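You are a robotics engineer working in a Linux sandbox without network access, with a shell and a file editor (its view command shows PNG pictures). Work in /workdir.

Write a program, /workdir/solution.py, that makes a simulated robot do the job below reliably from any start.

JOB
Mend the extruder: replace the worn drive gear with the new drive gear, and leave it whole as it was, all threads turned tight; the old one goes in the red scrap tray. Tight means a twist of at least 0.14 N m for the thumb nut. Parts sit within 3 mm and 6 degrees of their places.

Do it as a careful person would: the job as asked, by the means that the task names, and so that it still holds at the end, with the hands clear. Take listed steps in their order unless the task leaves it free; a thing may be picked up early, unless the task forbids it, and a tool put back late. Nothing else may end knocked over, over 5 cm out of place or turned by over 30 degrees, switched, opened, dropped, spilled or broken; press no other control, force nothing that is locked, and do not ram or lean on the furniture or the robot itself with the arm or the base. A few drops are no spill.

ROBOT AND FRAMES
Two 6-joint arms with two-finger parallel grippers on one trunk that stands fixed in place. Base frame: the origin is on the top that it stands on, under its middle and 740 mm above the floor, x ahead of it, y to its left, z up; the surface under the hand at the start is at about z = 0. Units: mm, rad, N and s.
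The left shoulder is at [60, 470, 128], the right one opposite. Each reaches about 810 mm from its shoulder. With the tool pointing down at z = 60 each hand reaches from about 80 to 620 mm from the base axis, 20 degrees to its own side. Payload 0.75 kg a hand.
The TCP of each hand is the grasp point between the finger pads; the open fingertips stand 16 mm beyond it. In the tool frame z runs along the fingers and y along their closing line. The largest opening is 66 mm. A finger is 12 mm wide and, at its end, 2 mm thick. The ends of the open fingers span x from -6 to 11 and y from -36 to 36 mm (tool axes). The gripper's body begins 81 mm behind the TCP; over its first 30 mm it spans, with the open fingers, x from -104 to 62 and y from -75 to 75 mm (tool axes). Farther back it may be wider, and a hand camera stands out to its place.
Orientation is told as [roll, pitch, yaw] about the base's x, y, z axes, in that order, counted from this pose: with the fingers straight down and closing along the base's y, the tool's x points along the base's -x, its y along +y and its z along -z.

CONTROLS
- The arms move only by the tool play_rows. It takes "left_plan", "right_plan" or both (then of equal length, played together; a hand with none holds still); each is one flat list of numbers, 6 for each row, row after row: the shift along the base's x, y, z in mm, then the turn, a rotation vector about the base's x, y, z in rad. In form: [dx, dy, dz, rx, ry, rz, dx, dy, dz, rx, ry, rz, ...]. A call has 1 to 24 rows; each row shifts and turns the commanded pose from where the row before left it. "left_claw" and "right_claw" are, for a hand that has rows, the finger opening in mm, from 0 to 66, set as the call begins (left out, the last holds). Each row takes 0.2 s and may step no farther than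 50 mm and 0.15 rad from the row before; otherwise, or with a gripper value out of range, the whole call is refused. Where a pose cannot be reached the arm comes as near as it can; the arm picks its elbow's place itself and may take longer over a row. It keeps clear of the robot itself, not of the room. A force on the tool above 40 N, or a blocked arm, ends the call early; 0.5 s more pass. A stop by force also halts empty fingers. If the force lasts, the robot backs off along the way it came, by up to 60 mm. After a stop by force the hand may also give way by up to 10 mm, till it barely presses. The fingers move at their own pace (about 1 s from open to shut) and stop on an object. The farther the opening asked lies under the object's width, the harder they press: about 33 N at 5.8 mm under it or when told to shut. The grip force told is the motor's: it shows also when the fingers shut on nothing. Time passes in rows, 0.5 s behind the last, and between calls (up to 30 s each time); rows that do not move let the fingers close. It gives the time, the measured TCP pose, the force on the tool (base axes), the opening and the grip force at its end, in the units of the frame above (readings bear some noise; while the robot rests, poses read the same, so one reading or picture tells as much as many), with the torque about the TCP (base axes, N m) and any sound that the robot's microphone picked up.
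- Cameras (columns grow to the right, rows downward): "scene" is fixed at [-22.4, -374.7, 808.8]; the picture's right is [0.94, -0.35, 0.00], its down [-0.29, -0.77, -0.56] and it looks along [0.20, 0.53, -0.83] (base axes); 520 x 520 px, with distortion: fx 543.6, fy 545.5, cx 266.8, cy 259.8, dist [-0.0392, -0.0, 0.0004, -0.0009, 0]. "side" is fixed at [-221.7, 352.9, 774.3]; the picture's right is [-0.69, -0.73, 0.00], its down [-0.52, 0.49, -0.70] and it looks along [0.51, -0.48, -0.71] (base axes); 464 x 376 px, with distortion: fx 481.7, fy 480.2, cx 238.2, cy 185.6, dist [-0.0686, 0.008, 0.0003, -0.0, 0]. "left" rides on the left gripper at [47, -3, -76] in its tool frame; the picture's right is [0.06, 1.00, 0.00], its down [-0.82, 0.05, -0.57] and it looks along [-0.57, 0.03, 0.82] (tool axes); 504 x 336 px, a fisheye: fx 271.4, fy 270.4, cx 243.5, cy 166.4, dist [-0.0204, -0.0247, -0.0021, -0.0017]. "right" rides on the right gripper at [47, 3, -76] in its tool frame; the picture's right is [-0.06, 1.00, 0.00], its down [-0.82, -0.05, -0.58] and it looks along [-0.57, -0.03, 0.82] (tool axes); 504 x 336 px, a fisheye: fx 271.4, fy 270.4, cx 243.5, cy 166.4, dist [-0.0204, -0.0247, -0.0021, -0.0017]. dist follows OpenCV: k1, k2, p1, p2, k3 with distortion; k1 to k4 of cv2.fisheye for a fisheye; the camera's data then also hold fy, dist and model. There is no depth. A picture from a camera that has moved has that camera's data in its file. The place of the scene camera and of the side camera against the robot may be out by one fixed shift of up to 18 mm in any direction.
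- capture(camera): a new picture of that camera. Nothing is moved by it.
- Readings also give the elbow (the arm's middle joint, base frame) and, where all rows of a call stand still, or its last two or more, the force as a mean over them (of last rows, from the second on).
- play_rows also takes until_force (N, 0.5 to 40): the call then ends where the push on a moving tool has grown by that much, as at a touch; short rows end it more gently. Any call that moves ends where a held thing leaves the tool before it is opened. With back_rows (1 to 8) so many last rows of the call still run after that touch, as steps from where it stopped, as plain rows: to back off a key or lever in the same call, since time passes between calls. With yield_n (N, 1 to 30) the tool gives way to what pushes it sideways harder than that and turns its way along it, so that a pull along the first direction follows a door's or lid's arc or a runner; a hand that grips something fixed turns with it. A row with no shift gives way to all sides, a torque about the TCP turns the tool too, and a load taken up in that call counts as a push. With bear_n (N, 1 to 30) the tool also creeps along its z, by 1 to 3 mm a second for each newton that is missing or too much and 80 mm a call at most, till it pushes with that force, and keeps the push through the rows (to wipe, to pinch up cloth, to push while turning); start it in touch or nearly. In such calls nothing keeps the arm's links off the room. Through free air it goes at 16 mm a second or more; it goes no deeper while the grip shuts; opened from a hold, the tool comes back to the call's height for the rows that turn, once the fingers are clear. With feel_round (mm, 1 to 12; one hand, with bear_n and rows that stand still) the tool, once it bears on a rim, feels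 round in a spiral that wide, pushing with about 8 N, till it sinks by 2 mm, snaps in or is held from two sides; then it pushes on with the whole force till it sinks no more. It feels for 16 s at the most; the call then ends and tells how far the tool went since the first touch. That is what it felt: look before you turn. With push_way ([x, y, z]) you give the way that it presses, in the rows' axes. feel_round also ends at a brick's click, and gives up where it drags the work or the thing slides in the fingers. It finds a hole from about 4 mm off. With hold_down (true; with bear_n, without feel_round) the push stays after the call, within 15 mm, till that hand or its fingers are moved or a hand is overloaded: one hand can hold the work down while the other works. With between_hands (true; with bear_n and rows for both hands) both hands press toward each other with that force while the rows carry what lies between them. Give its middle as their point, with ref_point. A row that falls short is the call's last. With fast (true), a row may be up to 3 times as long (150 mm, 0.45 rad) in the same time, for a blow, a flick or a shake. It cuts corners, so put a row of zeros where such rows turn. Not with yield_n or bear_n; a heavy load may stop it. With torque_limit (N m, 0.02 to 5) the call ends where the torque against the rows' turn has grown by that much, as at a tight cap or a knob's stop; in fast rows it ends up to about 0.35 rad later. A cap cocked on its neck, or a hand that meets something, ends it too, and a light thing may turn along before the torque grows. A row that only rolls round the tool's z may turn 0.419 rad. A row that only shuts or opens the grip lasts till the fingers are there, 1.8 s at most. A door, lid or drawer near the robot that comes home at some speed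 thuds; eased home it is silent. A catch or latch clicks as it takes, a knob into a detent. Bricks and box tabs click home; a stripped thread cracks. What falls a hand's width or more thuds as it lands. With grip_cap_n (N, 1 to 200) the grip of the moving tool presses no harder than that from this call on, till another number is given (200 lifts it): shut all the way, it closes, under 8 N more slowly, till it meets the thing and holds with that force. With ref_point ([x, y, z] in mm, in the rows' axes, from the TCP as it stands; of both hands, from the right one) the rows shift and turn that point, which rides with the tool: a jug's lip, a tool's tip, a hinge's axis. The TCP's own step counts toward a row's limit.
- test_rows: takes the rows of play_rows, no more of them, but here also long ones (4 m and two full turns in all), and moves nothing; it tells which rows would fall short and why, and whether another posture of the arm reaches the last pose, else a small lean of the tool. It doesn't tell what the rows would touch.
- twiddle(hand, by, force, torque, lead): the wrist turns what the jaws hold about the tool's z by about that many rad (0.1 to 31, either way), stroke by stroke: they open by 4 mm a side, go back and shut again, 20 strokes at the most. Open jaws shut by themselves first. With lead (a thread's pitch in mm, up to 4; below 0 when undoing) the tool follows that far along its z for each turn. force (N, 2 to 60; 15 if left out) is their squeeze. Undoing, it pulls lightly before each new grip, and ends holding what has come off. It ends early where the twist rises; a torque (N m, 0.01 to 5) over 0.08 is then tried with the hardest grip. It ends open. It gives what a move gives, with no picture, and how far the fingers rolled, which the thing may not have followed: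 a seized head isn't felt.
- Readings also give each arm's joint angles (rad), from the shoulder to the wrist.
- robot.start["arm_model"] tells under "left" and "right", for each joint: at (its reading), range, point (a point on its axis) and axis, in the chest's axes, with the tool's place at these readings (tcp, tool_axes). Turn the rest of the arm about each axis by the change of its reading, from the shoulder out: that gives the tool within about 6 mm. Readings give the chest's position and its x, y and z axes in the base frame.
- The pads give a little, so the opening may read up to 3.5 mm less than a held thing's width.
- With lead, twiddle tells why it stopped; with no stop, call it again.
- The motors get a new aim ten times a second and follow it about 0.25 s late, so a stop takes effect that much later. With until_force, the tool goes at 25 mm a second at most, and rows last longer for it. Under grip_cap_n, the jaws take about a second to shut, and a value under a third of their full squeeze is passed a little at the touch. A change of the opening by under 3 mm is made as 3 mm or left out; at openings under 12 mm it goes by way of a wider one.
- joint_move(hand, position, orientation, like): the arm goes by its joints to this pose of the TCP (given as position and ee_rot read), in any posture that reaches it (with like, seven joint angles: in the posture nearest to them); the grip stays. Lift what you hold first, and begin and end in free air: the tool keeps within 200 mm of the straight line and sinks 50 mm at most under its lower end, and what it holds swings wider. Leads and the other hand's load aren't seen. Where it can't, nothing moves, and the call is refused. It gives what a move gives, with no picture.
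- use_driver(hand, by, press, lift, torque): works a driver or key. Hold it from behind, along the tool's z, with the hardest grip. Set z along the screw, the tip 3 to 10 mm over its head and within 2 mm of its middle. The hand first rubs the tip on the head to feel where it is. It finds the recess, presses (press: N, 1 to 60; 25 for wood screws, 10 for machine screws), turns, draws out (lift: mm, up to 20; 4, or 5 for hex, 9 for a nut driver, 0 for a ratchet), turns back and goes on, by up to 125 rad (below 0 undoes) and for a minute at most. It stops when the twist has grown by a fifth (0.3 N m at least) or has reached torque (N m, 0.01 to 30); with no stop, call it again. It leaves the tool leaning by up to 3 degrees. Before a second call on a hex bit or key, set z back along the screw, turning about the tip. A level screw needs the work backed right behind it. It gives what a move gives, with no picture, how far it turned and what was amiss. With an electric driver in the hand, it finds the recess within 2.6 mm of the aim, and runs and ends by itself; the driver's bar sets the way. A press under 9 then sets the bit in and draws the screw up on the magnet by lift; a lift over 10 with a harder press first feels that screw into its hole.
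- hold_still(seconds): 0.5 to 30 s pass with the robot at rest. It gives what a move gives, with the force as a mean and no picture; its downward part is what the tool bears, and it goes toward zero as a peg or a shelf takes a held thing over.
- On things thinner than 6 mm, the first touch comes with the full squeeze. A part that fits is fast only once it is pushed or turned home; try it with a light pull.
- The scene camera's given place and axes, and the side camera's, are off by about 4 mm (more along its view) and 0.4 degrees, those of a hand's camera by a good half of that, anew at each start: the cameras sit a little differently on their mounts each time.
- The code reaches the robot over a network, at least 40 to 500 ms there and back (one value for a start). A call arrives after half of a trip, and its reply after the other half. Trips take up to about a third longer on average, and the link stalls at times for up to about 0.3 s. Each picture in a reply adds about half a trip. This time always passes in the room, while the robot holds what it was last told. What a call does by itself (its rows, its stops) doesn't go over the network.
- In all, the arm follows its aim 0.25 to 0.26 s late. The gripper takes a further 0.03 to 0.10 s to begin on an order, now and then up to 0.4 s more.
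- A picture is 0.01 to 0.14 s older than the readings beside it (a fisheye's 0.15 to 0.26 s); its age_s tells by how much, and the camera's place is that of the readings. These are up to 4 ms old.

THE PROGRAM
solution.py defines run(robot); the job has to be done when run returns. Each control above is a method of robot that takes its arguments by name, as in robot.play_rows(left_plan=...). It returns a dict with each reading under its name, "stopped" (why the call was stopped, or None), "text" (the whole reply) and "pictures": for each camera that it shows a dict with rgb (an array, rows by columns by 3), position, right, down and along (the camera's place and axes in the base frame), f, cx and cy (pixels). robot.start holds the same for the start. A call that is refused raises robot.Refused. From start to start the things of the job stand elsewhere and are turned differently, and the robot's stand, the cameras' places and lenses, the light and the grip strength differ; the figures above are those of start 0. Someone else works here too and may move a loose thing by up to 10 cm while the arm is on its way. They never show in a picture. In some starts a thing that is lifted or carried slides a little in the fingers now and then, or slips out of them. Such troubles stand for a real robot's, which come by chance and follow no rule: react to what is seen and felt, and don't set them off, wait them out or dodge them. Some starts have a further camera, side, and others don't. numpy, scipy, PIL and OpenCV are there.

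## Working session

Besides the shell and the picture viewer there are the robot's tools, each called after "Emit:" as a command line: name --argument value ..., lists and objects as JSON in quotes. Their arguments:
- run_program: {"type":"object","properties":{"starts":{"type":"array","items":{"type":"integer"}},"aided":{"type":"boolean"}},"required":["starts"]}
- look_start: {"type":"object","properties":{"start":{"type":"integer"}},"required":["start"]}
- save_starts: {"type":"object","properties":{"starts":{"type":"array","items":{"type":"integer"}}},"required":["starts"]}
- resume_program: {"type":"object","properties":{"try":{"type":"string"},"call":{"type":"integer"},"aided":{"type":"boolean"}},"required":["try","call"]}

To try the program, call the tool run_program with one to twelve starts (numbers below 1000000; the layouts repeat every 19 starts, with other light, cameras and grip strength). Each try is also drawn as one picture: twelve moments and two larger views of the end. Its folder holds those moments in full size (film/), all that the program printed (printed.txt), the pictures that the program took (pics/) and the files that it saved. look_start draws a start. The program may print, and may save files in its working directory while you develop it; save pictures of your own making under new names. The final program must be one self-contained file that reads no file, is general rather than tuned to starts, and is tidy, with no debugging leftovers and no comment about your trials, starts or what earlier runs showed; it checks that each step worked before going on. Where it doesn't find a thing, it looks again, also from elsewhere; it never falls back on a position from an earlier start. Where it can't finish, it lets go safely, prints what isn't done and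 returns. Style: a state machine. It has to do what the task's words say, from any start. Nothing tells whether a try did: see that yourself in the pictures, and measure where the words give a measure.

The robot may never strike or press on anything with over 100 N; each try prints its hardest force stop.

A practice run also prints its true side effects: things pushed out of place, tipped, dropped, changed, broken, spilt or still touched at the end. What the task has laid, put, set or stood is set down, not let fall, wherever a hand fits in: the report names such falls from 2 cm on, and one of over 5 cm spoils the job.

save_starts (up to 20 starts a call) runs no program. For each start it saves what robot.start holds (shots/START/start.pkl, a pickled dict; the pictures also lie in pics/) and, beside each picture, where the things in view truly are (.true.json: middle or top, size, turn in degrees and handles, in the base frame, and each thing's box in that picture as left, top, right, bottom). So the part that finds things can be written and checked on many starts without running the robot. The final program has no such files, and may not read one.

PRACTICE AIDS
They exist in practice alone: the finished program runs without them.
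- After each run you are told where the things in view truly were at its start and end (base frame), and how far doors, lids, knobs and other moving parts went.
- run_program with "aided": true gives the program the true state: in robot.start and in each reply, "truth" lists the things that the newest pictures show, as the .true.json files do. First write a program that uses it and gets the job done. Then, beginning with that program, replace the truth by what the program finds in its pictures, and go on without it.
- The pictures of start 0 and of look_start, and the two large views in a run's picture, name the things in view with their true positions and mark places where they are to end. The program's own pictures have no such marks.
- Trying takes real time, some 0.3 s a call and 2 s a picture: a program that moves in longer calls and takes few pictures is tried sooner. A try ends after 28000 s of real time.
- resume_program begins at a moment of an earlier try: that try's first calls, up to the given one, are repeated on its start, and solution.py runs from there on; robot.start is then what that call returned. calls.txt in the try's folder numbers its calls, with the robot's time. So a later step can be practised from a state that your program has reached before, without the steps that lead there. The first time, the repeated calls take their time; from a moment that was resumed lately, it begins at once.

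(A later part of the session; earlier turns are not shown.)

Emit:
run_program --starts '[0,1,2,3,4,5,6,8,9,12,13,18]' --aided true

```text
start 0: the program ran to its end; ended at 70 s after 44 calls; force stops 0; side effects: none; picture: runs/006_start0/film.png
truly, at the start (base frame, mm): new drive gear middle [245.0, 106.0, 9.0], turned -60.0 degrees; heat sink middle [155.0, -20.0, 58.0], turned -90.0 degrees; spacer middle [175.0, -40.0, 69.0], turned -90.0 degrees; spacer middle [135.0, 0.0, 69.0], turned -90.0 degrees; cooling fan middle [155.0, -20.0, 80.0], turned -90.0 degrees; thumb nut middle [175.0, -40.0, 93.0], turned -90.0 degrees; thumb nut middle [135.0, 0.0, 93.0], turned -90.0 degrees; red scrap tray top [246.0, -87.0, 4.0], turned -38.0 degrees; extruder leaflet middle [452.0, 64.0, 133.0], turned -84.0 degrees; scrap tray middle [246.0, -87.0, 14.0], turned -38.0 degrees; oil can middle [550.0, -320.0, 93.0], turned -70.0 degrees
truly, at the end (base frame, mm): new drive gear middle [245.0, 106.0, 9.0], turned -60.0 degrees; heat sink middle [155.0, -20.0, 58.0], turned -90.0 degrees; spacer middle [175.0, -40.0, 69.0], turned -90.0 degrees; spacer middle [135.0, 0.0, 69.0], turned -90.0 degrees; cooling fan middle [155.0, -20.0, 80.0], turned -90.0 degrees; thumb nut middle [175.0, -40.0, 93.0], turned -90.0 degrees; thumb nut middle [135.0, 0.0, 93.0], turned -90.0 degrees; worn drive gear middle [155.0, -20.0, 40.0], turned -90.0 degrees; red scrap tray top [246.0, -87.0, 4.0], turned -38.0 degrees; scrap tray middle [246.0, -87.0, 14.0], turned -38.0 degrees; oil can middle [550.0, -320.0, 93.0], turned -70.0 degrees; extruder leaflet middle [452.0, 64.0, 133.0], turned -84.0 degrees
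  go err [2.6 0.1 7.9] [ -9.   -2.9 -24.    2.6  10.1  -3.9]
  go err [0.6 1.1 8.3] [  1.7  -4.1 -24.4   0.7  14.3   3.7]
grip t 6.2 pos [251.6, 330.8, 247.4] rot [-0.012, -0.009, 0.005] F [1.5, -1.3, 1.7] M [0.01, -0.02, 0.04] op 65.9 0.0 stop None
grip t 8.2 pos [251.6, 331.2, 247.4] rot [-0.014, -0.008, 0.005] F [0.7, -2.0, 0.8] M [0.06, 0.01, 0.05] op 30.1 0.1 stop None
grip t 10.2 pos [251.1, 331.3, 247.2] rot [-0.014, -0.005, 0.005] F [0.3, -0.3, 1.1] M [0.01, 0.03, 0.03] op 8.0 0.1 stop None
grip t 12.5 pos [251.3, 331.5, 247.1] rot [-0.012, -0.007, 0.006] F [1.5, -0.5, 0.2] M [0.08, 0.02, 0.03] op 65.6 0.1 stop None
  go err [-3.3 -3.2 -0.2] [ 6.8  6.9 -9.9  3.7 -0.5  6. ]
  go err [-2.2 -0.6 -1.4] [ 2.   4.6 -3.   6.3  2.6 -3.5]
  go err [ 1.6  1.1 -4.1] [  1.8   3.6   7.9 -13.6  -4.9  -1.9]
  go err [-2.3  0.   3. ] [ -5.3   1.1 -11.6  24.6  15.3  -2. ]
  go err [-1.8  2.2  2.9] [ -5.9  14.6 -33.7  21.4  50.5  -7. ]
  go err [1.3 0.3 3.2] [-17.    1.4 -14.7  40.3  30.6 -35.9]
  go err [-1.7 -0.5 -0.4] [ 4.1  0.4  0.7 -0.  -1.1 -1.9]
  go err [-0.1  2.5  9.3] [-10.9 -13.9 -20.1   3.1  18.    6.2]
grip t 38.9 pos [249.9, -331.4, 247.3] rot [0.01, -0.008, -0.002] F [0.1, 1.4, -0.4] M [-0.03, -0.01, 0.03] op 65.9 0.1 stop None
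grip t 41.0 pos [250.2, -331.0, 247.3] rot [0.014, -0.01, -0.002] F [1.3, 0.6, -0.2] M [-0.03, 0.01, 0.03] op 30.1 0.1 stop None
grip t 43.2 pos [249.9, -331.4, 247.2] rot [0.012, -0.01, -0.002] F [0.4, 0.6, 0.4] M [0.04, 0.0, 0.03] op 8.0 0.1 stop None
grip t 45.5 pos [250.2, -331.1, 247.2] rot [0.014, -0.01, -0.002] F [0.1, 0.3, 0.5] M [-0.02, 0.01, -0.04] op 65.6 0.1 stop None
  go err [-0.3  0.5  0.6] [-1.2  1.2 -3.7  4.5  2.2 -9.3]
  go err [ 0.9 -0.2 -2.5] [ -3.9   3.7   2.6   4.4  -3.2 -12.6]
  go err [-0.3  0.3 -1.8] [  7.2   3.3   1.  -15.   -2.3   4.8]
  go err [ 1.8 -1.4  3.9] [-14.6   1.4 -15.2  23.6  24.1 -15.1]
  go err [ 0.6 -2.3  0.1] [-10.4  15.  -23.3  18.6  40.4 -14.1]
  go err [2.6 0.1 2.8] [-24.4   5.8 -18.2  47.6  35.2 -59.8]
  go err [2.9 0.7 2.3] [ -9.4   2.2 -10.6   5.2   5.4 -12.7]
  go err [ 0.8 -0.8  9.2] [ -5.3  -3.7 -27.7   0.6  22.3   3.8]

start 1: the program ran to its end; ended at 69 s after 44 calls; force stops 0; side effects: none; picture: runs/006_start1/film.png
truly, at the start (base frame, mm): new drive gear middle [339.0, 45.0, 9.0], turned -137.0 degrees; heat sink middle [255.0, 30.0, 58.0], turned -90.0 degrees; spacer middle [275.0, 10.0, 69.0], turned -90.0 degrees; spacer middle [235.0, 50.0, 69.0], turned -90.0 degrees; cooling fan middle [255.0, 30.0, 80.0], turned -90.0 degrees; thumb nut middle [275.0, 10.0, 93.0], turned -90.0 degrees; thumb nut middle [235.0, 50.0, 93.0], turned -90.0 degrees; red scrap tray top [134.0, -49.0, 4.0], turned -120.0 degrees; extruder leaflet middle [509.0, 111.0, 133.0], turned -80.0 degrees; scrap tray middle [134.0, -49.0, 14.0], turned -120.0 degrees; oil can middle [650.0, -270.0, 93.0], turned -70.0 degrees
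truly, at the end (base frame, mm): new drive gear middle [339.0, 45.0, 9.0], turned -137.0 degrees; heat sink middle [255.0, 30.0, 58.0], turned -90.0 degrees; spacer middle [275.0, 10.0, 69.0], turned -90.0 degrees; spacer middle [235.0, 50.0, 69.0], turned -90.0 degrees; cooling fan middle [255.0, 30.0, 80.0], turned -90.0 degrees; thumb nut middle [275.0, 10.0, 93.0], turned -90.0 degrees; thumb nut middle [235.0, 50.0, 93.0], turned -90.0 degrees; worn drive gear middle [255.0, 30.0, 40.0], turned -90.0 degrees; red scrap tray top [134.0, -49.0, 4.0], turned -120.0 degrees; extruder leaflet middle [509.0, 111.0, 133.0], turned -80.0 degrees; scrap tray middle [134.0, -49.0, 14.0], turned -120.0 degrees
  go err [2.4 0.2 8.4] [ -8.2  -3.1 -25.5   1.8  12.4  -3.1]
  go err [2.1 0.5 9.6] [ -8.1  -2.4 -30.1   5.4  16.1  -5.8]
grip t 6.4 pos [251.8, 330.5, 247.8] rot [-0.011, -0.01, 0.003] F [1.2, -1.6, 1.2] M [0.02, -0.04, 0.02] op 66.0 0.0 stop None
grip t 8.4 pos [251.5, 330.7, 247.9] rot [-0.011, -0.01, 0.003] F [1.4, -0.8, 0.9] M [0.06, 0.01, 0.0] op 30.0 0.1 stop None
grip t 10.1 pos [251.3, 330.9, 248.0] rot [-0.012, -0.01, 0.003] F [1.9, -1.0, 1.0] M [0.02, -0.02, 0.02] op 8.0 0.0 stop None
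grip t 12.5 pos [251.0, 331.4, 248.2] rot [-0.012, -0.012, 0.003] F [0.7, -1.2, 1.2] M [0.03, 0.0, 0.0] op 66.0 0.1 stop None
  go err [-1.  -0.9  0. ] [-1.6  2.9 -4.2 10.1  3.4 -6.5]
  go err [-1.5  0.   0.6] [-1.7 -3.9  4.4 11.1 -2.3 -8.1]
  go err [ 1.7  0.7 -0.1] [  1.6   0.    0.4 -13.1  -0.6   3.3]
  go err [-1.5  2.3  1.2] [ -9.6   1.9  -6.8  25.4  21.8 -11.4]
  go err [-2.2  3.   1.8] [ -5.1  10.8 -23.   16.3  45.9  -8.9]
  go err [1.  2.  2.6] [-18.2   4.4 -16.1  24.   41.9 -21. ]
  go err [-0.8 -0.1  0.1] [-3.   0.6 -1.2 10.   2.9 -8.3]
  go err [0.8 1.6 8.4] [ -7.6  -9.3 -20.7   0.1  15.   -0.6]
grip t 37.5 pos [250.8, -331.7, 248.1] rot [0.01, -0.007, -0.002] F [-0.3, 0.4, 0.3] M [0.03, -0.02, -0.02] op 66.0 0.1 stop None
grip t 39.5 pos [251.1, -331.7, 248.0] rot [0.01, -0.007, -0.002] F [1.0, 0.5, -0.1] M [-0.03, 0.04, -0.04] op 30.0 0.0 stop None
grip t 41.3 pos [250.8, -331.5, 248.0] rot [0.012, -0.007, -0.002] F [0.7, 0.7, 0.2] M [-0.04, 0.01, -0.03] op 8.0 0.0 stop None
grip t 43.6 pos [250.8, -331.8, 248.0] rot [0.012, -0.007, -0.002] F [0.7, 0.6, 0.9] M [-0.01, -0.04, 0.01] op 65.6 0.1 stop None
  go err [-1.2  0.9 -2.8] [-0.7  9.3 -6.1  9.   6.3 -4.3]
  go err [-1.8  0.9 -4. ] [ 1.8 10.8 -6.   5.2  5.  -2.9]
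  go err [ 0.1 -0.8 -8.3] [ 2.   9.  11.6 -7.3 -7.3  3.8]
  go err [-2.5 -0.2  7. ] [ -7.6   3.9 -30.   31.7  33.2  -4.3]
  go err [-2.7 -1.8  2.4] [ -2.5  27.2 -56.5  16.2  65.9  -4.1]
  go err [ 0.5 -0.4 -0.1] [-13.3  13.6 -22.2  26.2  42.3 -22.7]
  go err [-0.6  0.8 -1.3] [-4.3  6.1 -5.2 14.7  4.5 -2.3]
  go err [ 1.6 -0.6  8.8] [ -9.4  -7.1 -23.7   4.   12.8   9.8]

start 2: the program ran to its end; ended at 66 s after 44 calls; force stops 0; side effects: none; picture: runs/006_start2/film.png
truly, at the start (base frame, mm): new drive gear middle [98.0, -105.0, 9.0], turned -117.0 degrees; heat sink middle [255.0, -20.0, 58.0], turned -90.0 degrees; spacer middle [275.0, -40.0, 69.0], turned -90.0 degrees; spacer middle [235.0, 0.0, 69.0], turned -90.0 degrees; cooling fan middle [255.0, -20.0, 80.0], turned -90.0 degrees; thumb nut middle [275.0, -40.0, 93.0], turned -90.0 degrees; thumb nut middle [235.0, 0.0, 93.0], turned -90.0 degrees; red scrap tray top [368.0, -98.0, 4.0], turned -103.0 degrees; extruder leaflet middle [543.0, 37.0, 133.0], turned -87.0 degrees; scrap tray middle [368.0, -98.0, 14.0], turned -103.0 degrees; oil can middle [650.0, -320.0, 93.0], turned -70.0 degrees
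truly, at the end (base frame, mm): new drive gear middle [98.0, -105.0, 9.0], turned -117.0 degrees; heat sink middle [255.0, -20.0, 58.0], turned -90.0 degrees; spacer middle [275.0, -40.0, 69.0], turned -90.0 degrees; spacer middle [235.0, 0.0, 69.0], turned -90.0 degrees; cooling fan middle [255.0, -20.0, 80.0], turned -90.0 degrees; thumb nut middle [275.0, -40.0, 93.0], turned -90.0 degrees; thumb nut middle [235.0, 0.0, 93.0], turned -90.0 degrees; worn drive gear middle [255.0, -20.0, 40.0], turned -90.0 degrees; red scrap tray top [368.0, -98.0, 4.0], turned -103.0 degrees; scrap tray middle [368.0, -98.0, 14.0], turned -103.0 degrees; extruder leaflet middle [543.0, 37.0, 133.0], turned -87.0 degrees
  go err [ 0.7 -1.9  9.2] [ -0.3  -2.9 -28.3   5.9  15.7   2.1]
  go err [2.6 2.8 7.1] [  1.4   5.3 -27.9   1.9   9.9  -1.6]
grip t 5.7 pos [250.3, 329.5, 248.3] rot [-0.01, -0.009, 0.0] F [1.4, -0.3, 0.6] M [0.01, 0.04, 0.02] op 66.1 0.0 stop None
grip t 7.5 pos [250.5, 329.9, 248.2] rot [-0.009, -0.009, 0.0] F [1.1, -0.8, 0.8] M [-0.01, 0.05, -0.05] op 30.0 0.1 stop None
grip t 9.2 pos [250.0, 329.3, 248.1] rot [-0.012, -0.007, 0.0] F [0.9, -0.4, 0.7] M [0.04, 0.02, 0.04] op 8.1 0.0 stop None
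grip t 11.4 pos [250.2, 330.0, 247.9] rot [-0.009, -0.009, 0.0] F [1.8, -0.4, 0.4] M [-0.01, 0.01, -0.01] op 66.1 0.1 stop None
  go err [-1.8 -0.6 -1.6] [ 0.2  2.2  1.8  9.1  0.1 -1.8]
  go err [-1.7  0.2 -2.2] [ 1.1 -0.6  8.4  4.7 -4.3 -4.9]
  go err [ 1.6  1.1 -5.6] [  1.1   4.6  10.6 -12.4  -8.4  -1.8]
  go err [-2.1  1.6  1.8] [ -6.7   3.  -10.9  24.4  22.3 -11.1]
  go err [-1.9  3.2  2.7] [ -6.7  11.4 -28.7  20.6  47.   -9.1]
  go err [0.1 2.8 0.2] [-14.9   5.4 -11.3  25.2  38.3 -26.9]
  go err [-1.4  0.3 -0.6] [-1.9 -2.1  5.3 10.1 -1.4 -6.5]
  go err [0.4 3.9 8.9] [-18.1 -16.6 -16.6   4.3  15.3  -5.9]
grip t 36.5 pos [250.1, -327.6, 246.1] rot [0.007, -0.006, 0.004] F [1.0, 0.1, -0.3] M [-0.01, 0.01, 0.01] op 66.1 0.1 stop None
grip t 38.3 pos [250.0, -327.6, 246.1] rot [0.007, -0.006, 0.004] F [1.0, 0.5, 0.4] M [-0.02, 0.04, 0.03] op 30.0 0.0 stop None
grip t 40.0 pos [250.0, -327.6, 246.1] rot [0.007, -0.006, 0.004] F [0.1, 0.2, -0.3] M [0.01, -0.01, 0.02] op 8.1 0.2 stop None
grip t 42.0 pos [250.0, -327.5, 246.2] rot [0.007, -0.007, 0.003] F [1.0, -0.3, 0.6] M [0.02, 0.01, 0.04] op 65.5 0.0 stop None
  go err [-1.4  3.3 -1.5] [ 5.5  6.4 -4.6  0.9 -5.2  0.5]
  go err [-0.1  1.9 -2.4] [ 0.1  4.8  0.2  4.  -8.6 -1.3]
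  go err [ 1.1 -0.3 -2.1] [  3.6  10.1  -9.5 -14.7  10.5   3.2]
  go err [ 0.8 -0.5 -3.1] [-10.3   8.5  -3.5  20.8   5.1  -6.5]
  go err [-1.6 -0.4  2.9] [ -4.6   9.2 -24.7  17.8  33.8  -9.2]
  go err [ 1.  -0.2 -0.2] [-11.8  10.2 -13.5  19.8  26.3 -21.1]
  go err [-0.1  2.8 -0.9] [  4.   12.2 -14.4  -1.7   6.9  -1. ]
  go err [1.5 0.  6.7] [ -4.1   0.  -22.4   0.5  14.5   0.9]

start 3: the program ran to its end; ended at 33 s after 31 calls; force stops 0; side effects: none; picture: runs/006_start3/film.png
truly, at the start (base frame, mm): new drive gear middle [304.0, 50.0, 9.0], turned 67.0 degrees; heat sink middle [155.0, 80.0, 58.0], turned -90.0 degrees; spacer middle [175.0, 60.0, 69.0], turned -90.0 degrees; cooling fan middle [155.0, 80.0, 80.0], turned -90.0 degrees; thumb nut middle [175.0, 60.0, 93.0], turned -90.0 degrees; thumb nut middle [135.0, 100.0, 93.0], turned -90.0 degrees; red scrap tray top [161.0, -61.0, 4.0], turned 30.0 degrees; extruder leaflet middle [473.0, 110.0, 133.0], turned -82.0 degrees; spider abdomen middle [174.0, -694.0, 54.0], turned 0.0 degrees; long spider leg middle [182.0, -764.0, 43.0], turned 0.0 degrees; pen pot middle [550.0, -674.0, 49.0], turned -90.0 degrees; oil can middle [550.0, -220.0, 93.0], turned -70.0 degrees
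truly, at the end (base frame, mm): new drive gear middle [304.0, 50.0, 9.0], turned 67.0 degrees; heat sink middle [155.0, 80.0, 58.0], turned -90.0 degrees; spacer middle [175.0, 60.0, 69.0], turned -90.0 degrees; spacer middle [135.0, 100.0, 69.0], turned -90.0 degrees; cooling fan middle [155.0, 80.0, 80.0], turned -90.0 degrees; thumb nut middle [175.0, 60.0, 93.0], turned -90.0 degrees; thumb nut middle [135.0, 100.0, 93.0], turned -90.0 degrees; worn drive gear middle [155.0, 80.0, 40.0], turned -90.0 degrees; red scrap tray top [161.0, -61.0, 4.0], turned 30.0 degrees; extruder leaflet middle [473.0, 110.0, 133.0], turned -82.0 degrees; scrap tray middle [161.0, -61.0, 14.0], turned 30.0 degrees; oil can middle [550.0, -220.0, 93.0], turned -70.0 degrees; spider abdomen middle [174.0, -694.0, 54.0], turned 0.0 degrees
  go err [ 1.7 -1.9  6.2] [  3.3   2.6 -22.7  -1.4   9.9   4.2]
  go err [-0.2  0.6  7.1] [  6.6  -5.6 -19.3  -4.8  13.5  10.3]
grip t 4.5 pos [250.4, 328.4, 245.5] rot [-0.003, -0.007, 0.001] F [2.1, -1.5, 0.8] M [-0.04, 0.01, -0.03] op 66.0 0.1 stop None
grip t 5.8 pos [250.2, 328.5, 245.6] rot [-0.003, -0.007, 0.001] F [1.4, -1.2, 1.6] M [0.02, 0.01, 0.02] op 29.9 0.1 stop None
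grip t 7.1 pos [249.8, 328.5, 245.6] rot [-0.003, -0.007, 0.003] F [1.8, -1.1, 1.6] M [-0.01, 0.03, -0.02] op 8.0 0.1 stop None
grip t 8.8 pos [249.7, 328.5, 245.5] rot [-0.003, -0.007, 0.003] F [1.8, 0.4, 0.5] M [0.01, 0.01, 0.06] op 65.6 0.0 stop None
  go err [-0.3 -1.1  0.2] [ 0.5  5.5 -7.3  1.9  5.4 -4.6]
  go err [0.3 0.3 0. ] [-0.  -0.1  0.1 -1.8  1.  -0.6]
  go err [0.9 1.3 0.3] [ 1.7  2.1 -3.9 -9.7 10.8  1.3]
  go err [-0.6  0.1  0.1] [-5.5  0.7 -1.2 14.3  2.9 -8.2]
  go err [-2.1  2.4  1.2] [ -5.8   1.6  -6.1  19.4  22.8 -15.7]
  go err [1.9 0.6 3.9] [-18.7  -4.2  -9.3  26.6  22.1 -32.2]
  go err [ 0.4 -1.6  1. ] [ 5.   4.8 -8.7 -8.1  3.6 -2.1]
  go err [0.3 0.  6.5] [  0.9  -5.3 -17.5  -2.   11.8   5.8]
grip t 28.7 pos [249.0, -329.3, 244.3] rot [-0.004, -0.007, -0.004] F [-0.3, 0.1, 0.5] M [-0.03, 0.04, 0.04] op 66.0 0.0 stop None
grip t 29.9 pos [249.3, -329.8, 244.3] rot [-0.006, -0.008, -0.003] F [-0.5, 0.3, 0.1] M [0.02, 0.03, -0.01] op 29.9 0.0 stop None
grip t 31.0 pos [249.6, -329.3, 244.2] rot [-0.004, -0.01, -0.001] F [-0.1, -0.7, 0.6] M [0.02, -0.02, 0.07] op 8.0 0.0 stop None
grip t 32.7 pos [249.5, -329.6, 244.1] rot [-0.006, -0.008, -0.001] F [0.3, -0.7, 0.3] M [-0.01, 0.01, 0.04] op 65.8 0.1 stop None
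  go err [1.3 0.4 0.8] [  0.3   9.8 -10.4  -2.7   8.8   2.2]

start 4: the program ran to its end; ended at 40 s after 31 calls; force stops 0; side effects: none; picture: runs/006_start4/film.png
truly, at the start (base frame, mm): new drive gear middle [307.0, 186.0, 9.0], turned -137.0 degrees; heat sink middle [205.0, 80.0, 58.0], turned -90.0 degrees; spacer middle [185.0, 100.0, 69.0], turned -90.0 degrees; cooling fan middle [205.0, 80.0, 80.0], turned -90.0 degrees; thumb nut middle [225.0, 60.0, 93.0], turned -90.0 degrees; thumb nut middle [185.0, 100.0, 93.0], turned -90.0 degrees; worn drive gear middle [205.0, 80.0, 40.0], turned -90.0 degrees; red scrap tray top [236.0, -62.0, 4.0], turned 145.0 degrees; spider abdomen middle [224.0, -694.0, 54.0], turned 0.0 degrees; extruder leaflet middle [487.0, 99.0, 133.0], turned -91.0 degrees; long spider leg middle [232.0, -764.0, 43.0], turned 0.0 degrees; short spider leg middle [223.0, -809.0, 39.0], turned 0.0 degrees
truly, at the end (base frame, mm): new drive gear middle [307.0, 186.0, 9.0], turned -137.0 degrees; heat sink middle [205.0, 80.0, 58.0], turned -90.0 degrees; spacer middle [225.0, 60.0, 69.0], turned -90.0 degrees; spacer middle [185.0, 100.0, 69.0], turned -90.0 degrees; cooling fan middle [205.0, 80.0, 80.0], turned -90.0 degrees; thumb nut middle [225.0, 60.0, 93.0], turned -90.0 degrees; thumb nut middle [185.0, 100.0, 93.0], turned -90.0 degrees; worn drive gear middle [205.0, 80.0, 40.0], turned -90.0 degrees; red scrap tray top [236.0, -62.0, 4.0], turned 145.0 degrees; scrap tray middle [236.0, -62.0, 14.0], turned 145.0 degrees; extruder leaflet middle [487.0, 99.0, 133.0], turned -91.0 degrees; spider abdomen middle [224.0, -694.0, 54.0], turned 0.0 degrees; oil can middle [600.0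, -220.0, 93.0], turned -70.0 degrees
  go err [-0.6 -1.   5.4] [  8.8  -3.9 -15.   -4.6  11.    5.5]
  go err [-1.5  0.2  6.3] [ 10.6 -12.1 -11.5  -7.2   9.    8.1]
grip t 5.2 pos [249.1, 329.4, 244.9] rot [0.0, -0.009, -0.002] F [2.1, -0.4, 0.1] M [-0.01, 0.01, -0.03] op 66.0 0.1 stop None
grip t 7.0 pos [249.0, 329.5, 244.9] rot [-0.001, -0.009, -0.002] F [1.0, -2.3, 1.2] M [0.06, 0.02, 0.03] op 29.9 0.1 stop None
grip t 8.5 pos [248.7, 329.7, 244.8] rot [0.0, -0.009, -0.002] F [0.1, 0.3, -0.5] M [-0.03, -0.01, 0.0] op 8.2 0.1 stop None
grip t 10.6 pos [248.4, 329.6, 244.7] rot [-0.001, -0.007, -0.002] F [0.8, -0.7, -0.4] M [-0.03, 0.0, -0.03] op 66.0 0.0 stop None
  go err [-1.8 -2.  -1.1] [ 5.8  2.4  0.6  1.1 -5.6  2.7]
  go err [-2.2  1.1 -2.6] [ 5.9 -1.2 10.6 -3.9 -5.6  0.8]
  go err [1.1 0.  1.1] [  4.4   5.2 -11.2 -14.8  13.5  14.9]
  go err [ 0.4  2.5 -2.5] [-8.5  1.1  7.1 11.7  1.4 -5.3]
  go err [ 0.1 -0.7  3.8] [ -5.3   1.1 -14.5  12.2  16.3 -10.1]
  go err [1.6 1.1 1.6] [-17.3   0.3  -4.4  25.4  16.6 -26.3]
  go err [ 0.5 -0.8  0.2] [ 2.7  2.8 -4.  -5.4  1.  -2.8]
  go err [ 0.8 -0.4  5. ] [  5.9   0.1 -16.8  -7.8  11.2   5.5]
grip t 33.5 pos [247.7, -329.2, 243.3] rot [-0.002, -0.01, 0.002] F [-0.4, -0.7, -0.7] M [0.0, 0.0, 0.01] op 66.0 0.1 stop None
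grip t 35.3 pos [247.8, -329.2, 243.1] rot [-0.003, -0.01, 0.002] F [-0.3, -0.4, 0.1] M [0.06, 0.0, 0.06] op 29.9 0.1 stop None
grip t 37.0 pos [247.3, -328.8, 243.1] rot [-0.002, -0.009, 0.002] F [-0.7, -0.4, -0.8] M [0.01, -0.05, -0.03] op 8.2 0.0 stop None
grip t 39.0 pos [247.4, -329.1, 243.1] rot [-0.002, -0.009, 0.002] F [-0.7, -0.5, -0.3] M [0.03, 0.02, 0.03] op 66.0 0.1 stop None
  go err [ 0.4 -0.1 -1.2] [ 4.6  9.9 -3.8 -7.1  7.8  2.3]

start 5: the program ran to its end; ended at 55 s after 44 calls; force stops 0; side effects: none; picture: runs/006_start5/film.png
truly, at the start (base frame, mm): new drive gear middle [279.0, 162.0, 9.0], turned 2.0 degrees; heat sink middle [205.0, 30.0, 58.0], turned -90.0 degrees; spacer middle [225.0, 10.0, 69.0], turned -90.0 degrees; spacer middle [185.0, 50.0, 69.0], turned -90.0 degrees; cooling fan middle [205.0, 30.0, 80.0], turned -90.0 degrees; thumb nut middle [225.0, 10.0, 93.0], turned -90.0 degrees; thumb nut middle [185.0, 50.0, 93.0], turned -90.0 degrees; red scrap tray top [284.0, -148.0, 4.0], turned -78.0 degrees; scrap tray middle [284.0, -148.0, 14.0], turned -78.0 degrees; extruder leaflet middle [481.0, 114.0, 133.0], turned -89.0 degrees; oil can middle [600.0, -270.0, 93.0], turned -70.0 degrees
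truly, at the end (base frame, mm): new drive gear middle [279.0, 162.0, 9.0], turned 2.0 degrees; heat sink middle [205.0, 30.0, 58.0], turned -90.0 degrees; spacer middle [225.0, 10.0, 69.0], turned -90.0 degrees; spacer middle [185.0, 50.0, 69.0], turned -90.0 degrees; cooling fan middle [205.0, 30.0, 80.0], turned -90.0 degrees; thumb nut middle [225.0, 10.0, 93.0], turned -90.0 degrees; thumb nut middle [185.0, 50.0, 93.0], turned -90.0 degrees; worn drive gear middle [205.0, 30.0, 40.0], turned -90.0 degrees; red scrap tray top [284.0, -148.0, 4.0], turned -78.0 degrees; scrap tray middle [284.0, -148.0, 14.0], turned -78.0 degrees; extruder leaflet middle [481.0, 114.0, 133.0], turned -89.0 degrees; oil can middle [600.0, -270.0, 93.0], turned -70.0 degrees
  go err [0.7 0.  8.5] [ -6.1  -3.1 -25.9   5.2  19.1  -7.8]
  go err [-0.2  0.6  8.4] [ -0.1  -8.3 -21.4   3.2  13.8  -2. ]
grip t 5.7 pos [249.9, 330.3, 247.5] rot [-0.01, -0.004, -0.002] F [1.4, -1.7, 0.8] M [0.03, 0.0, 0.06] op 65.9 0.1 stop None
grip t 7.1 pos [249.8, 330.5, 247.5] rot [-0.012, -0.004, -0.002] F [1.6, -1.3, 1.2] M [0.05, -0.02, 0.04] op 30.0 0.0 stop None
grip t 8.2 pos [249.6, 330.6, 247.5] rot [-0.012, -0.004, -0.004] F [1.9, -1.9, 2.1] M [0.0, -0.02, 0.02] op 8.1 0.1 stop None
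grip t 9.7 pos [249.5, 330.8, 247.5] rot [-0.012, -0.004, -0.004] F [0.9, -1.4, 0.8] M [0.05, 0.04, 0.02] op 65.6 0.1 stop None
  go err [-1.8 -0.4 -1. ] [ 2.4  0.3  2.9  4.  -1.7 -1.7]
  go err [ 0.   1.4 -1.9] [-2.   3.4  1.1  2.6  5.4 -5.5]
  go err [ 0.5 -0.4 -1.5] [  4.    3.9  -1.1 -11.2  -1.2   5.9]
  go err [-1.7  2.2  0.6] [-6.1  2.2 -5.2 18.9 19.8 -5.9]
  go err [-2.5  3.1  0.7] [ -3.4  10.4 -18.2  15.   41.7 -10.6]
  go err [-0.5  0.4  2.6] [ -9.8   3.5 -16.4  17.7  36.1 -16.4]
  go err [-0.4 -0.6 -0.3] [ 0.5  4.6 -5.1  1.9  5.1 -4.6]
  go err [0.5 0.2 8. ] [ -0.8  -1.  -25.9  -1.4  21.7   8.2]
grip t 30.4 pos [249.0, -331.4, 247.2] rot [0.014, -0.009, 0.0] F [0.2, 0.1, -0.3] M [-0.04, -0.01, 0.01] op 65.9 0.0 stop None
grip t 31.7 pos [248.8, -331.1, 247.2] rot [0.016, -0.009, 0.0] F [0.0, 1.0, 0.1] M [-0.02, 0.01, -0.06] op 30.0 0.1 stop None
grip t 32.8 pos [249.4, -331.3, 247.1] rot [0.014, -0.012, 0.0] F [0.6, 0.5, 0.7] M [0.01, 0.09, 0.02] op 8.1 0.1 stop None
grip t 34.5 pos [248.7, -331.4, 247.1] rot [0.014, -0.009, 0.0] F [1.1, 0.7, 0.1] M [-0.03, 0.02, -0.01] op 65.6 0.1 stop None
  go err [-1.9  1.2 -1.9] [ 2.7  1.8  3.4  4.5 -5.2 -5. ]
  go err [-0.1  0.  -1.5] [-1.7  2.8  0.1  5.   0.1 -4.8]
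  go err [ 0.9  1.1 -2.8] [  3.    7.3  -3.3 -10.7  -2.9   3.3]
  go err [-0.7 -2.3  1.3] [-10.4   4.8 -12.4  27.1  25.   -7.3]
  go err [-1.  -2.3  3.9] [ -5.9  17.1 -42.4  17.   56.  -10.6]
  go err [ 1.7 -0.6  0.8] [-17.1   9.8 -19.2  33.1  38.  -29.1]
  go err [-1.1  1.3  0.5] [ -0.1   6.7 -11.8   7.5   9.3  -5.8]
  go err [ 2.2 -1.9  9.3] [-15.7   0.1 -31.2   4.5  25.3  -1.4]

start 6: the program ran to its end; ended at 55 s after 44 calls; force stops 0; side effects: none; picture: runs/006_start6/film.png
truly, at the start (base frame, mm): new drive gear middle [103.0, 137.0, 9.0], turned 8.0 degrees; heat sink middle [205.0, 30.0, 58.0], turned -90.0 degrees; spacer middle [225.0, 10.0, 69.0], turned -90.0 degrees; spacer middle [185.0, 50.0, 69.0], turned -90.0 degrees; cooling fan middle [205.0, 30.0, 80.0], turned -90.0 degrees; thumb nut middle [225.0, 10.0, 93.0], turned -90.0 degrees; thumb nut middle [185.0, 50.0, 93.0], turned -90.0 degrees; red scrap tray top [185.0, -152.0, 4.0], turned 38.0 degrees; extruder leaflet middle [483.0, 133.0, 133.0], turned -91.0 degrees; scrap tray middle [185.0, -152.0, 14.0], turned 38.0 degrees; oil can middle [600.0, -270.0, 93.0], turned -70.0 degrees
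truly, at the end (base frame, mm): new drive gear middle [103.0, 137.0, 9.0], turned 8.0 degrees; heat sink middle [205.0, 30.0, 58.0], turned -90.0 degrees; spacer middle [225.0, 10.0, 69.0], turned -90.0 degrees; spacer middle [185.0, 50.0, 69.0], turned -90.0 degrees; cooling fan middle [205.0, 30.0, 80.0], turned -90.0 degrees; thumb nut middle [225.0, 10.0, 93.0], turned -90.0 degrees; thumb nut middle [185.0, 50.0, 93.0], turned -90.0 degrees; worn drive gear middle [205.0, 30.0, 40.0], turned -90.0 degrees; red scrap tray top [185.0, -152.0, 4.0], turned 38.0 degrees; scrap tray middle [185.0, -152.0, 14.0], turned 38.0 degrees; extruder leaflet middle [483.0, 133.0, 133.0], turned -91.0 degrees; oil can middle [600.0, -270.0, 93.0], turned -70.0 degrees; spider abdomen middle [223.0, -744.0, 54.0], turned 0.0 degrees
  go err [1.3 0.4 7.1] [ -6.6  -2.9 -21.4   2.3  13.9  -3.5]
  go err [1.5 0.5 9.2] [ -6.6  -4.1 -27.4   5.4  15.2  -4.3]
grip t 5.5 pos [250.6, 330.7, 246.1] rot [-0.009, -0.005, 0.002] F [0.4, -1.9, 0.3] M [0.03, 0.0, 0.02] op 66.0 0.1 stop None
grip t 6.8 pos [250.6, 330.8, 246.1] rot [-0.009, -0.005, 0.002] F [1.0, -1.0, 1.7] M [0.06, 0.03, 0.01] op 30.0 0.1 stop None
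grip t 8.1 pos [250.5, 330.9, 246.0] rot [-0.009, -0.005, 0.002] F [0.8, -1.3, 0.4] M [0.02, 0.0, 0.06] op 7.9 0.0 stop None
grip t 9.8 pos [250.4, 330.9, 245.9] rot [-0.009, -0.005, 0.002] F [1.2, -0.9, 1.4] M [0.02, 0.02, 0.05] op 65.3 0.0 stop None
  go err [-1.1 -1.1 -1.1] [ 2.   1.6  1.4  2.7 -4.2 -1.1]
  go err [-0.8  0.7 -2.3] [-0.4 -1.5 10.1  3.6 -8.1 -4. ]
  go err [ 2.   0.6 -2.1] [  0.4   5.5  -1.5 -11.5   1.7   2.3]
  go err [-2.7  1.  -1.9] [-3.6  4.6 -0.6 19.8 10.  -8.7]
  go err [-2.4  1.9  2.8] [ -3.7   4.2 -15.8  17.   32.6 -11.2]
  go err [-0.1  1.1  1.9] [-12.5   2.6 -12.   22.5  32.4 -25. ]
  go err [-0.8  0.2 -0.5] [-0.6  2.3 -1.4  4.5  4.8 -6.8]
  go err [0.7 0.9 7.2] [ -6.   -1.8 -22.6   1.4  19.6   2.1]
grip t 30.2 pos [250.2, -331.3, 247.9] rot [0.012, -0.007, -0.002] F [-0.1, 0.4, 0.3] M [-0.02, -0.02, -0.04] op 66.0 0.1 stop None
grip t 31.5 pos [250.6, -331.7, 247.9] rot [0.009, -0.009, -0.002] F [0.5, 0.3, 0.7] M [-0.05, 0.05, 0.0] op 30.0 0.1 stop None
grip t 32.6 pos [250.3, -331.4, 247.8] rot [0.012, -0.007, -0.002] F [0.5, 0.9, 1.0] M [-0.03, 0.01, -0.02] op 7.9 0.1 stop None
grip t 34.3 pos [250.3, -331.6, 247.8] rot [0.011, -0.007, -0.002] F [0.3, 0.3, 0.0] M [0.03, -0.01, -0.01] op 65.7 0.1 stop None
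  go err [-1.6  0.4 -0.7] [ 1.7  0.5  1.6  4.  -0.7 -3.9]
  go err [0.  1.7 0.9] [-0.6  0.4 -3.6  3.8 -4.4 -0.6]
  go err [ 1.1 -1.9 -1.5] [  1.3  -0.4   5.7 -11.4   1.8  -1.4]
  go err [-2.6  1.3  4. ] [ -5.    8.  -27.   27.4  25.1  -8.9]
  go err [-1.2 -1.7  4.5] [ -5.1  12.3 -36.2  16.7  46.9  -9.9]
  go err [-0.5 -1.   1.2] [-11.4   3.5 -10.9  30.7  29.8 -30.8]
  go err [-1.2  1.5  0.4] [  1.6   5.8 -10.2   4.4   6.7  -4.2]
  go err [-0.9 -0.8  8.3] [ -1.3  -7.  -22.2   1.   22.2  10.8]

start 8: the program ran to its end; ended at 61 s after 44 calls; force stops 0; side effects: none; picture: runs/006_start8/film.png
truly, at the start (base frame, mm): new drive gear middle [86.0, 7.0, 9.0], turned 165.0 degrees; heat sink middle [155.0, 30.0, 58.0], turned -90.0 degrees; spacer middle [175.0, 10.0, 69.0], turned -90.0 degrees; spacer middle [135.0, 50.0, 69.0], turned -90.0 degrees; cooling fan middle [155.0, 30.0, 80.0], turned -90.0 degrees; thumb nut middle [175.0, 10.0, 93.0], turned -90.0 degrees; thumb nut middle [135.0, 50.0, 93.0], turned -90.0 degrees; red scrap tray top [199.0, -203.0, 4.0], turned -94.0 degrees; extruder leaflet middle [412.0, 94.0, 133.0], turned -92.0 degrees; scrap tray middle [199.0, -203.0, 14.0], turned -94.0 degrees; oil can middle [550.0, -270.0, 93.0], turned -70.0 degrees
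truly, at the end (base frame, mm): new drive gear middle [86.0, 7.0, 9.0], turned 165.0 degrees; heat sink middle [155.0, 30.0, 58.0], turned -90.0 degrees; spacer middle [175.0, 10.0, 69.0], turned -90.0 degrees; spacer middle [135.0, 50.0, 69.0], turned -90.0 degrees; cooling fan middle [155.0, 30.0, 80.0], turned -90.0 degrees; thumb nut middle [175.0, 10.0, 93.0], turned -90.0 degrees; thumb nut middle [135.0, 50.0, 93.0], turned -90.0 degrees; worn drive gear middle [155.0, 30.0, 40.0], turned -90.0 degrees; red scrap tray top [199.0, -203.0, 4.0], turned -94.0 degrees; scrap tray middle [199.0, -203.0, 14.0], turned -94.0 degrees; extruder leaflet middle [412.0, 94.0, 133.0], turned -92.0 degrees; oil can middle [550.0, -270.0, 93.0], turned -70.0 degrees
  go err [1.  0.4 6.9] [ -5.2  -3.3 -20.4   1.6  13.9  -8.1]
  go err [1.4 1.4 6.1] [ -2.3   1.3 -21.4   4.3  10.7  -0.1]
grip t 5.4 pos [250.8, 331.1, 246.1] rot [-0.011, -0.007, -0.002] F [1.7, -1.5, 1.4] M [0.03, 0.04, -0.01] op 66.1 0.0 stop None
grip t 6.9 pos [250.7, 331.3, 246.3] rot [-0.011, -0.009, -0.002] F [1.1, -1.8, 1.0] M [-0.03, 0.08, 0.0] op 29.9 0.1 stop None
grip t 8.5 pos [250.6, 331.5, 246.5] rot [-0.012, -0.011, -0.002] F [1.4, -1.1, 0.8] M [0.03, 0.07, 0.03] op 8.1 0.1 stop None
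grip t 10.4 pos [250.6, 331.4, 246.3] rot [-0.01, -0.011, -0.002] F [0.2, -0.3, 0.0] M [-0.04, 0.01, 0.0] op 65.8 0.0 stop None
  go err [-1.4 -2.8 -1.3] [ 1.   8.4 -7.2  8.1 -1.3 -4.4]
  go err [-1.3 -0.2 -1.7] [-0.1  2.   2.8  7.  -3.1 -7.5]
  go err [ 1.2  0.4 -1.2] [  4.8   2.7   0.1 -17.4   0.8   6.2]
  go err [-1.6  1.3 -0.8] [-8.   2.1 -0.2 24.7  8.6 -6.5]
  go err [-2.2  1.2  2.5] [ -4.    5.2 -16.3  18.8  29.2 -10.3]
  go err [0.  0.  1.7] [-16.5   4.1 -11.7  43.6  27.5 -45.3]
  go err [-2.4 -1.2 -1.6] [ 7.2  4.1  0.1 -0.7 -1.5 -0.7]
  go err [-1.2  0.6  7.7] [ -3.1  -8.6 -18.9   4.8  18.9  11.2]
grip t 33.0 pos [250.7, -329.9, 245.5] rot [0.011, -0.005, -0.002] F [1.1, 0.5, 0.3] M [0.01, -0.04, 0.03] op 66.1 0.1 stop None
grip t 34.7 pos [250.7, -329.9, 245.5] rot [0.011, -0.005, -0.002] F [-0.4, 0.8, -0.8] M [0.01, -0.04, 0.02] op 29.9 0.0 stop None
grip t 36.3 pos [250.8, -329.9, 245.5] rot [0.01, -0.007, -0.002] F [0.7, 0.7, 0.2] M [-0.02, 0.04, -0.01] op 8.1 0.1 stop None
grip t 38.2 pos [250.9, -329.8, 245.4] rot [0.01, -0.007, -0.002] F [0.2, 0.1, 0.8] M [-0.07, 0.06, 0.01] op 65.5 0.0 stop None
  go err [-1.2  0.7 -2.9] [ 1.   3.8  3.8  4.4 -4.4 -4.8]
  go err [-1.1  1.  -2.5] [ 2.3  7.7 -4.8  0.5  1.5 -5.7]
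  go err [ 1.2  0.  -4.1] [  2.7   8.6  -0.8 -12.7  -0.   -1.5]
  go err [-0.1 -0.5  2.4] [ -8.9   9.  -23.1  22.8  27.8  -8.6]
  go err [-0.2 -0.9  3. ] [ -6.3  15.2 -35.7  16.2  43.4  -9.7]
  go err [1.5 0.4 0.2] [-15.8  10.1 -17.1  37.8  29.5 -41.6]
  go err [-0.1  2.2 -0.2] [  0.6   9.7 -13.7   1.6   6.5  -5.4]
  go err [2.4 0.3 5.7] [ -7.5   0.7 -19.5   3.1   7.8   4.6]

start 9: the program ran to its end; ended at 35 s after 31 calls; force stops 0; side effects: none; picture: runs/006_start9/film.png
truly, at the start (base frame, mm): new drive gear middle [323.0, -27.0, 9.0], turned -42.0 degrees; heat sink middle [255.0, -70.0, 58.0], turned -90.0 degrees; spacer middle [275.0, -90.0, 69.0], turned -90.0 degrees; cooling fan middle [255.0, -70.0, 80.0], turned -90.0 degrees; thumb nut middle [275.0, -90.0, 93.0], turned -90.0 degrees; thumb nut middle [235.0, -50.0, 93.0], turned -90.0 degrees; red scrap tray top [136.0, -236.0, 4.0], turned -110.0 degrees; scrap tray middle [136.0, -236.0, 14.0], turned -110.0 degrees; extruder leaflet middle [496.0, 20.0, 133.0], turned -84.0 degrees
truly, at the end (base frame, mm): new drive gear middle [323.0, -27.0, 9.0], turned -42.0 degrees; heat sink middle [255.0, -70.0, 58.0], turned -90.0 degrees; spacer middle [275.0, -90.0, 69.0], turned -90.0 degrees; spacer middle [235.0, -50.0, 69.0], turned -90.0 degrees; cooling fan middle [255.0, -70.0, 80.0], turned -90.0 degrees; thumb nut middle [275.0, -90.0, 93.0], turned -90.0 degrees; thumb nut middle [235.0, -50.0, 93.0], turned -90.0 degrees; worn drive gear middle [255.0, -70.0, 40.0], turned -90.0 degrees; red scrap tray top [136.0, -236.0, 4.0], turned -110.0 degrees; scrap tray middle [136.0, -236.0, 14.0], turned -110.0 degrees; extruder leaflet middle [496.0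, 20.0, 133.0], turned -84.0 degrees
  go err [-1.3 -0.5  4.6] [  6.5  -3.3 -12.8  -1.8  13.6   1.4]
  go err [ 0.8 -0.2  4.7] [ -3.6  -2.1 -14.    1.1   9.1  -1.5]
grip t 5.0 pos [248.4, 329.9, 244.2] rot [0.002, -0.003, -0.005] F [2.3, -1.2, 0.3] M [0.0, 0.02, -0.03] op 65.9 0.0 stop None
grip t 6.6 pos [248.6, 329.8, 244.2] rot [0.0, -0.005, -0.005] F [1.2, 0.4, 0.1] M [-0.01, 0.05, -0.05] op 29.9 0.1 stop None
grip t 7.8 pos [248.3, 329.5, 244.2] rot [0.0, -0.007, -0.005] F [2.0, -0.7, 1.1] M [0.03, 0.08, -0.06] op 7.9 0.0 stop None
grip t 9.6 pos [248.1, 329.1, 244.1] rot [0.0, -0.011, -0.005] F [1.6, -1.2, 1.1] M [0.0, 0.07, -0.04] op 65.9 0.1 stop None
  go err [-0.1 -0.2  0.9] [ 7.1  7.1 -8.6 -7.2 11.8  4.7]
grip t 11.2 pos [250.2, -330.8, 243.7] rot [0.005, -0.004, -0.002] F [1.1, 2.5, 1.2] M [-0.01, 0.02, -0.03] op 65.9 0.0 stop None
grip t 12.5 pos [250.2, -330.8, 244.4] rot [0.011, -0.011, -0.002] F [0.6, 0.8, 0.3] M [0.01, 0.02, -0.01] op 29.9 0.0 stop None
grip t 13.9 pos [250.1, -331.0, 244.3] rot [0.011, -0.011, -0.002] F [1.7, 1.2, 0.7] M [-0.01, -0.01, -0.05] op 7.9 0.1 stop None
grip t 15.5 pos [250.0, -331.0, 244.1] rot [0.009, -0.011, -0.002] F [0.3, 0.5, 0.2] M [-0.03, 0.0, -0.03] op 65.9 0.2 stop None
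  go err [-1.5  1.3 -3. ] [ 0.8  4.   4.6  8.1 -5.6 -0.6]
  go err [-0.2  0.9 -2.5] [-1.8  3.3  3.5  7.1 -8.  -4.3]
  go err [ 0.5 -0.7 -2.7] [ 2.5  5.7  0.6 -9.5  1.4  4.4]
  go err [-1.4 -0.9  0.6] [-8.2  3.7 -7.4 22.8 17.1 -9.4]
  go err [-2.5 -3.1  0.1] [-4.1  6.  -9.1 13.6 31.5 -7.6]
  go err [ 1.2 -1.  -0.3] [-15.9   9.9 -10.4  22.1  26.3 -28.8]
  go err [-0.2  0.4 -3.4] [ -4.    8.4   0.6   9.5   1.1 -10.7]
  go err [ 1.4 -0.9  5. ] [ -5.1  -2.1 -15.   -1.7   9.7  -3.2]

start 12: the program ran to its end; ended at 73 s after 44 calls; force stops 0; side effects: none; picture: runs/006_start12/film.png
truly, at the start (base frame, mm): new drive gear middle [122.0, -79.0, 9.0], turned 0.0 degrees; heat sink middle [205.0, -20.0, 58.0], turned -90.0 degrees; spacer middle [225.0, -40.0, 69.0], turned -90.0 degrees; cooling fan middle [205.0, -20.0, 80.0], turned -90.0 degrees; thumb nut middle [225.0, -40.0, 93.0], turned -90.0 degrees; thumb nut middle [185.0, 0.0, 93.0], turned -90.0 degrees; red scrap tray top [100.0, -168.0, 4.0], turned -104.0 degrees; extruder leaflet middle [459.0, 97.0, 133.0], turned -107.0 degrees; scrap tray middle [100.0, -168.0, 14.0], turned -104.0 degrees; oil can middle [600.0, -320.0, 93.0], turned -70.0 degrees
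truly, at the end (base frame, mm): new drive gear middle [122.0, -79.0, 9.0], turned 0.0 degrees; heat sink middle [205.0, -20.0, 58.0], turned -90.0 degrees; spacer middle [225.0, -40.0, 69.0], turned -90.0 degrees; spacer middle [185.0, 0.0, 69.0], turned -90.0 degrees; cooling fan middle [205.0, -20.0, 80.0], turned -90.0 degrees; thumb nut middle [225.0, -40.0, 93.0], turned -90.0 degrees; thumb nut middle [185.0, 0.0, 93.0], turned -90.0 degrees; worn drive gear middle [205.0, -20.0, 40.0], turned -90.0 degrees; red scrap tray top [100.0, -168.0, 4.0], turned -104.0 degrees; scrap tray middle [100.0, -168.0, 14.0], turned -104.0 degrees; extruder leaflet middle [459.0, 97.0, 133.0], turned -107.0 degrees; oil can middle [600.0, -320.0, 93.0], turned -70.0 degrees
  go err [ 2.   0.7 10.3] [-13.6  -6.5 -29.2   7.4  16.8 -11.2]
  go err [1.4 1.3 5.4] [  0.    2.6 -20.    1.1  10.5   0.1]
grip t 6.5 pos [251.5, 330.9, 249.8] rot [-0.017, -0.009, 0.0] F [1.6, -0.8, 1.5] M [-0.01, -0.04, 0.05] op 66.0 0.1 stop None
grip t 8.7 pos [251.2, 332.0, 250.1] rot [-0.021, -0.009, 0.0] F [2.2, -1.7, 2.4] M [0.02, 0.02, 0.0] op 30.0 0.1 stop None
grip t 10.9 pos [250.8, 332.6, 249.9] rot [-0.019, -0.005, 0.002] F [0.5, -0.8, 0.6] M [-0.02, -0.09, 0.03] op 8.0 0.2 stop None
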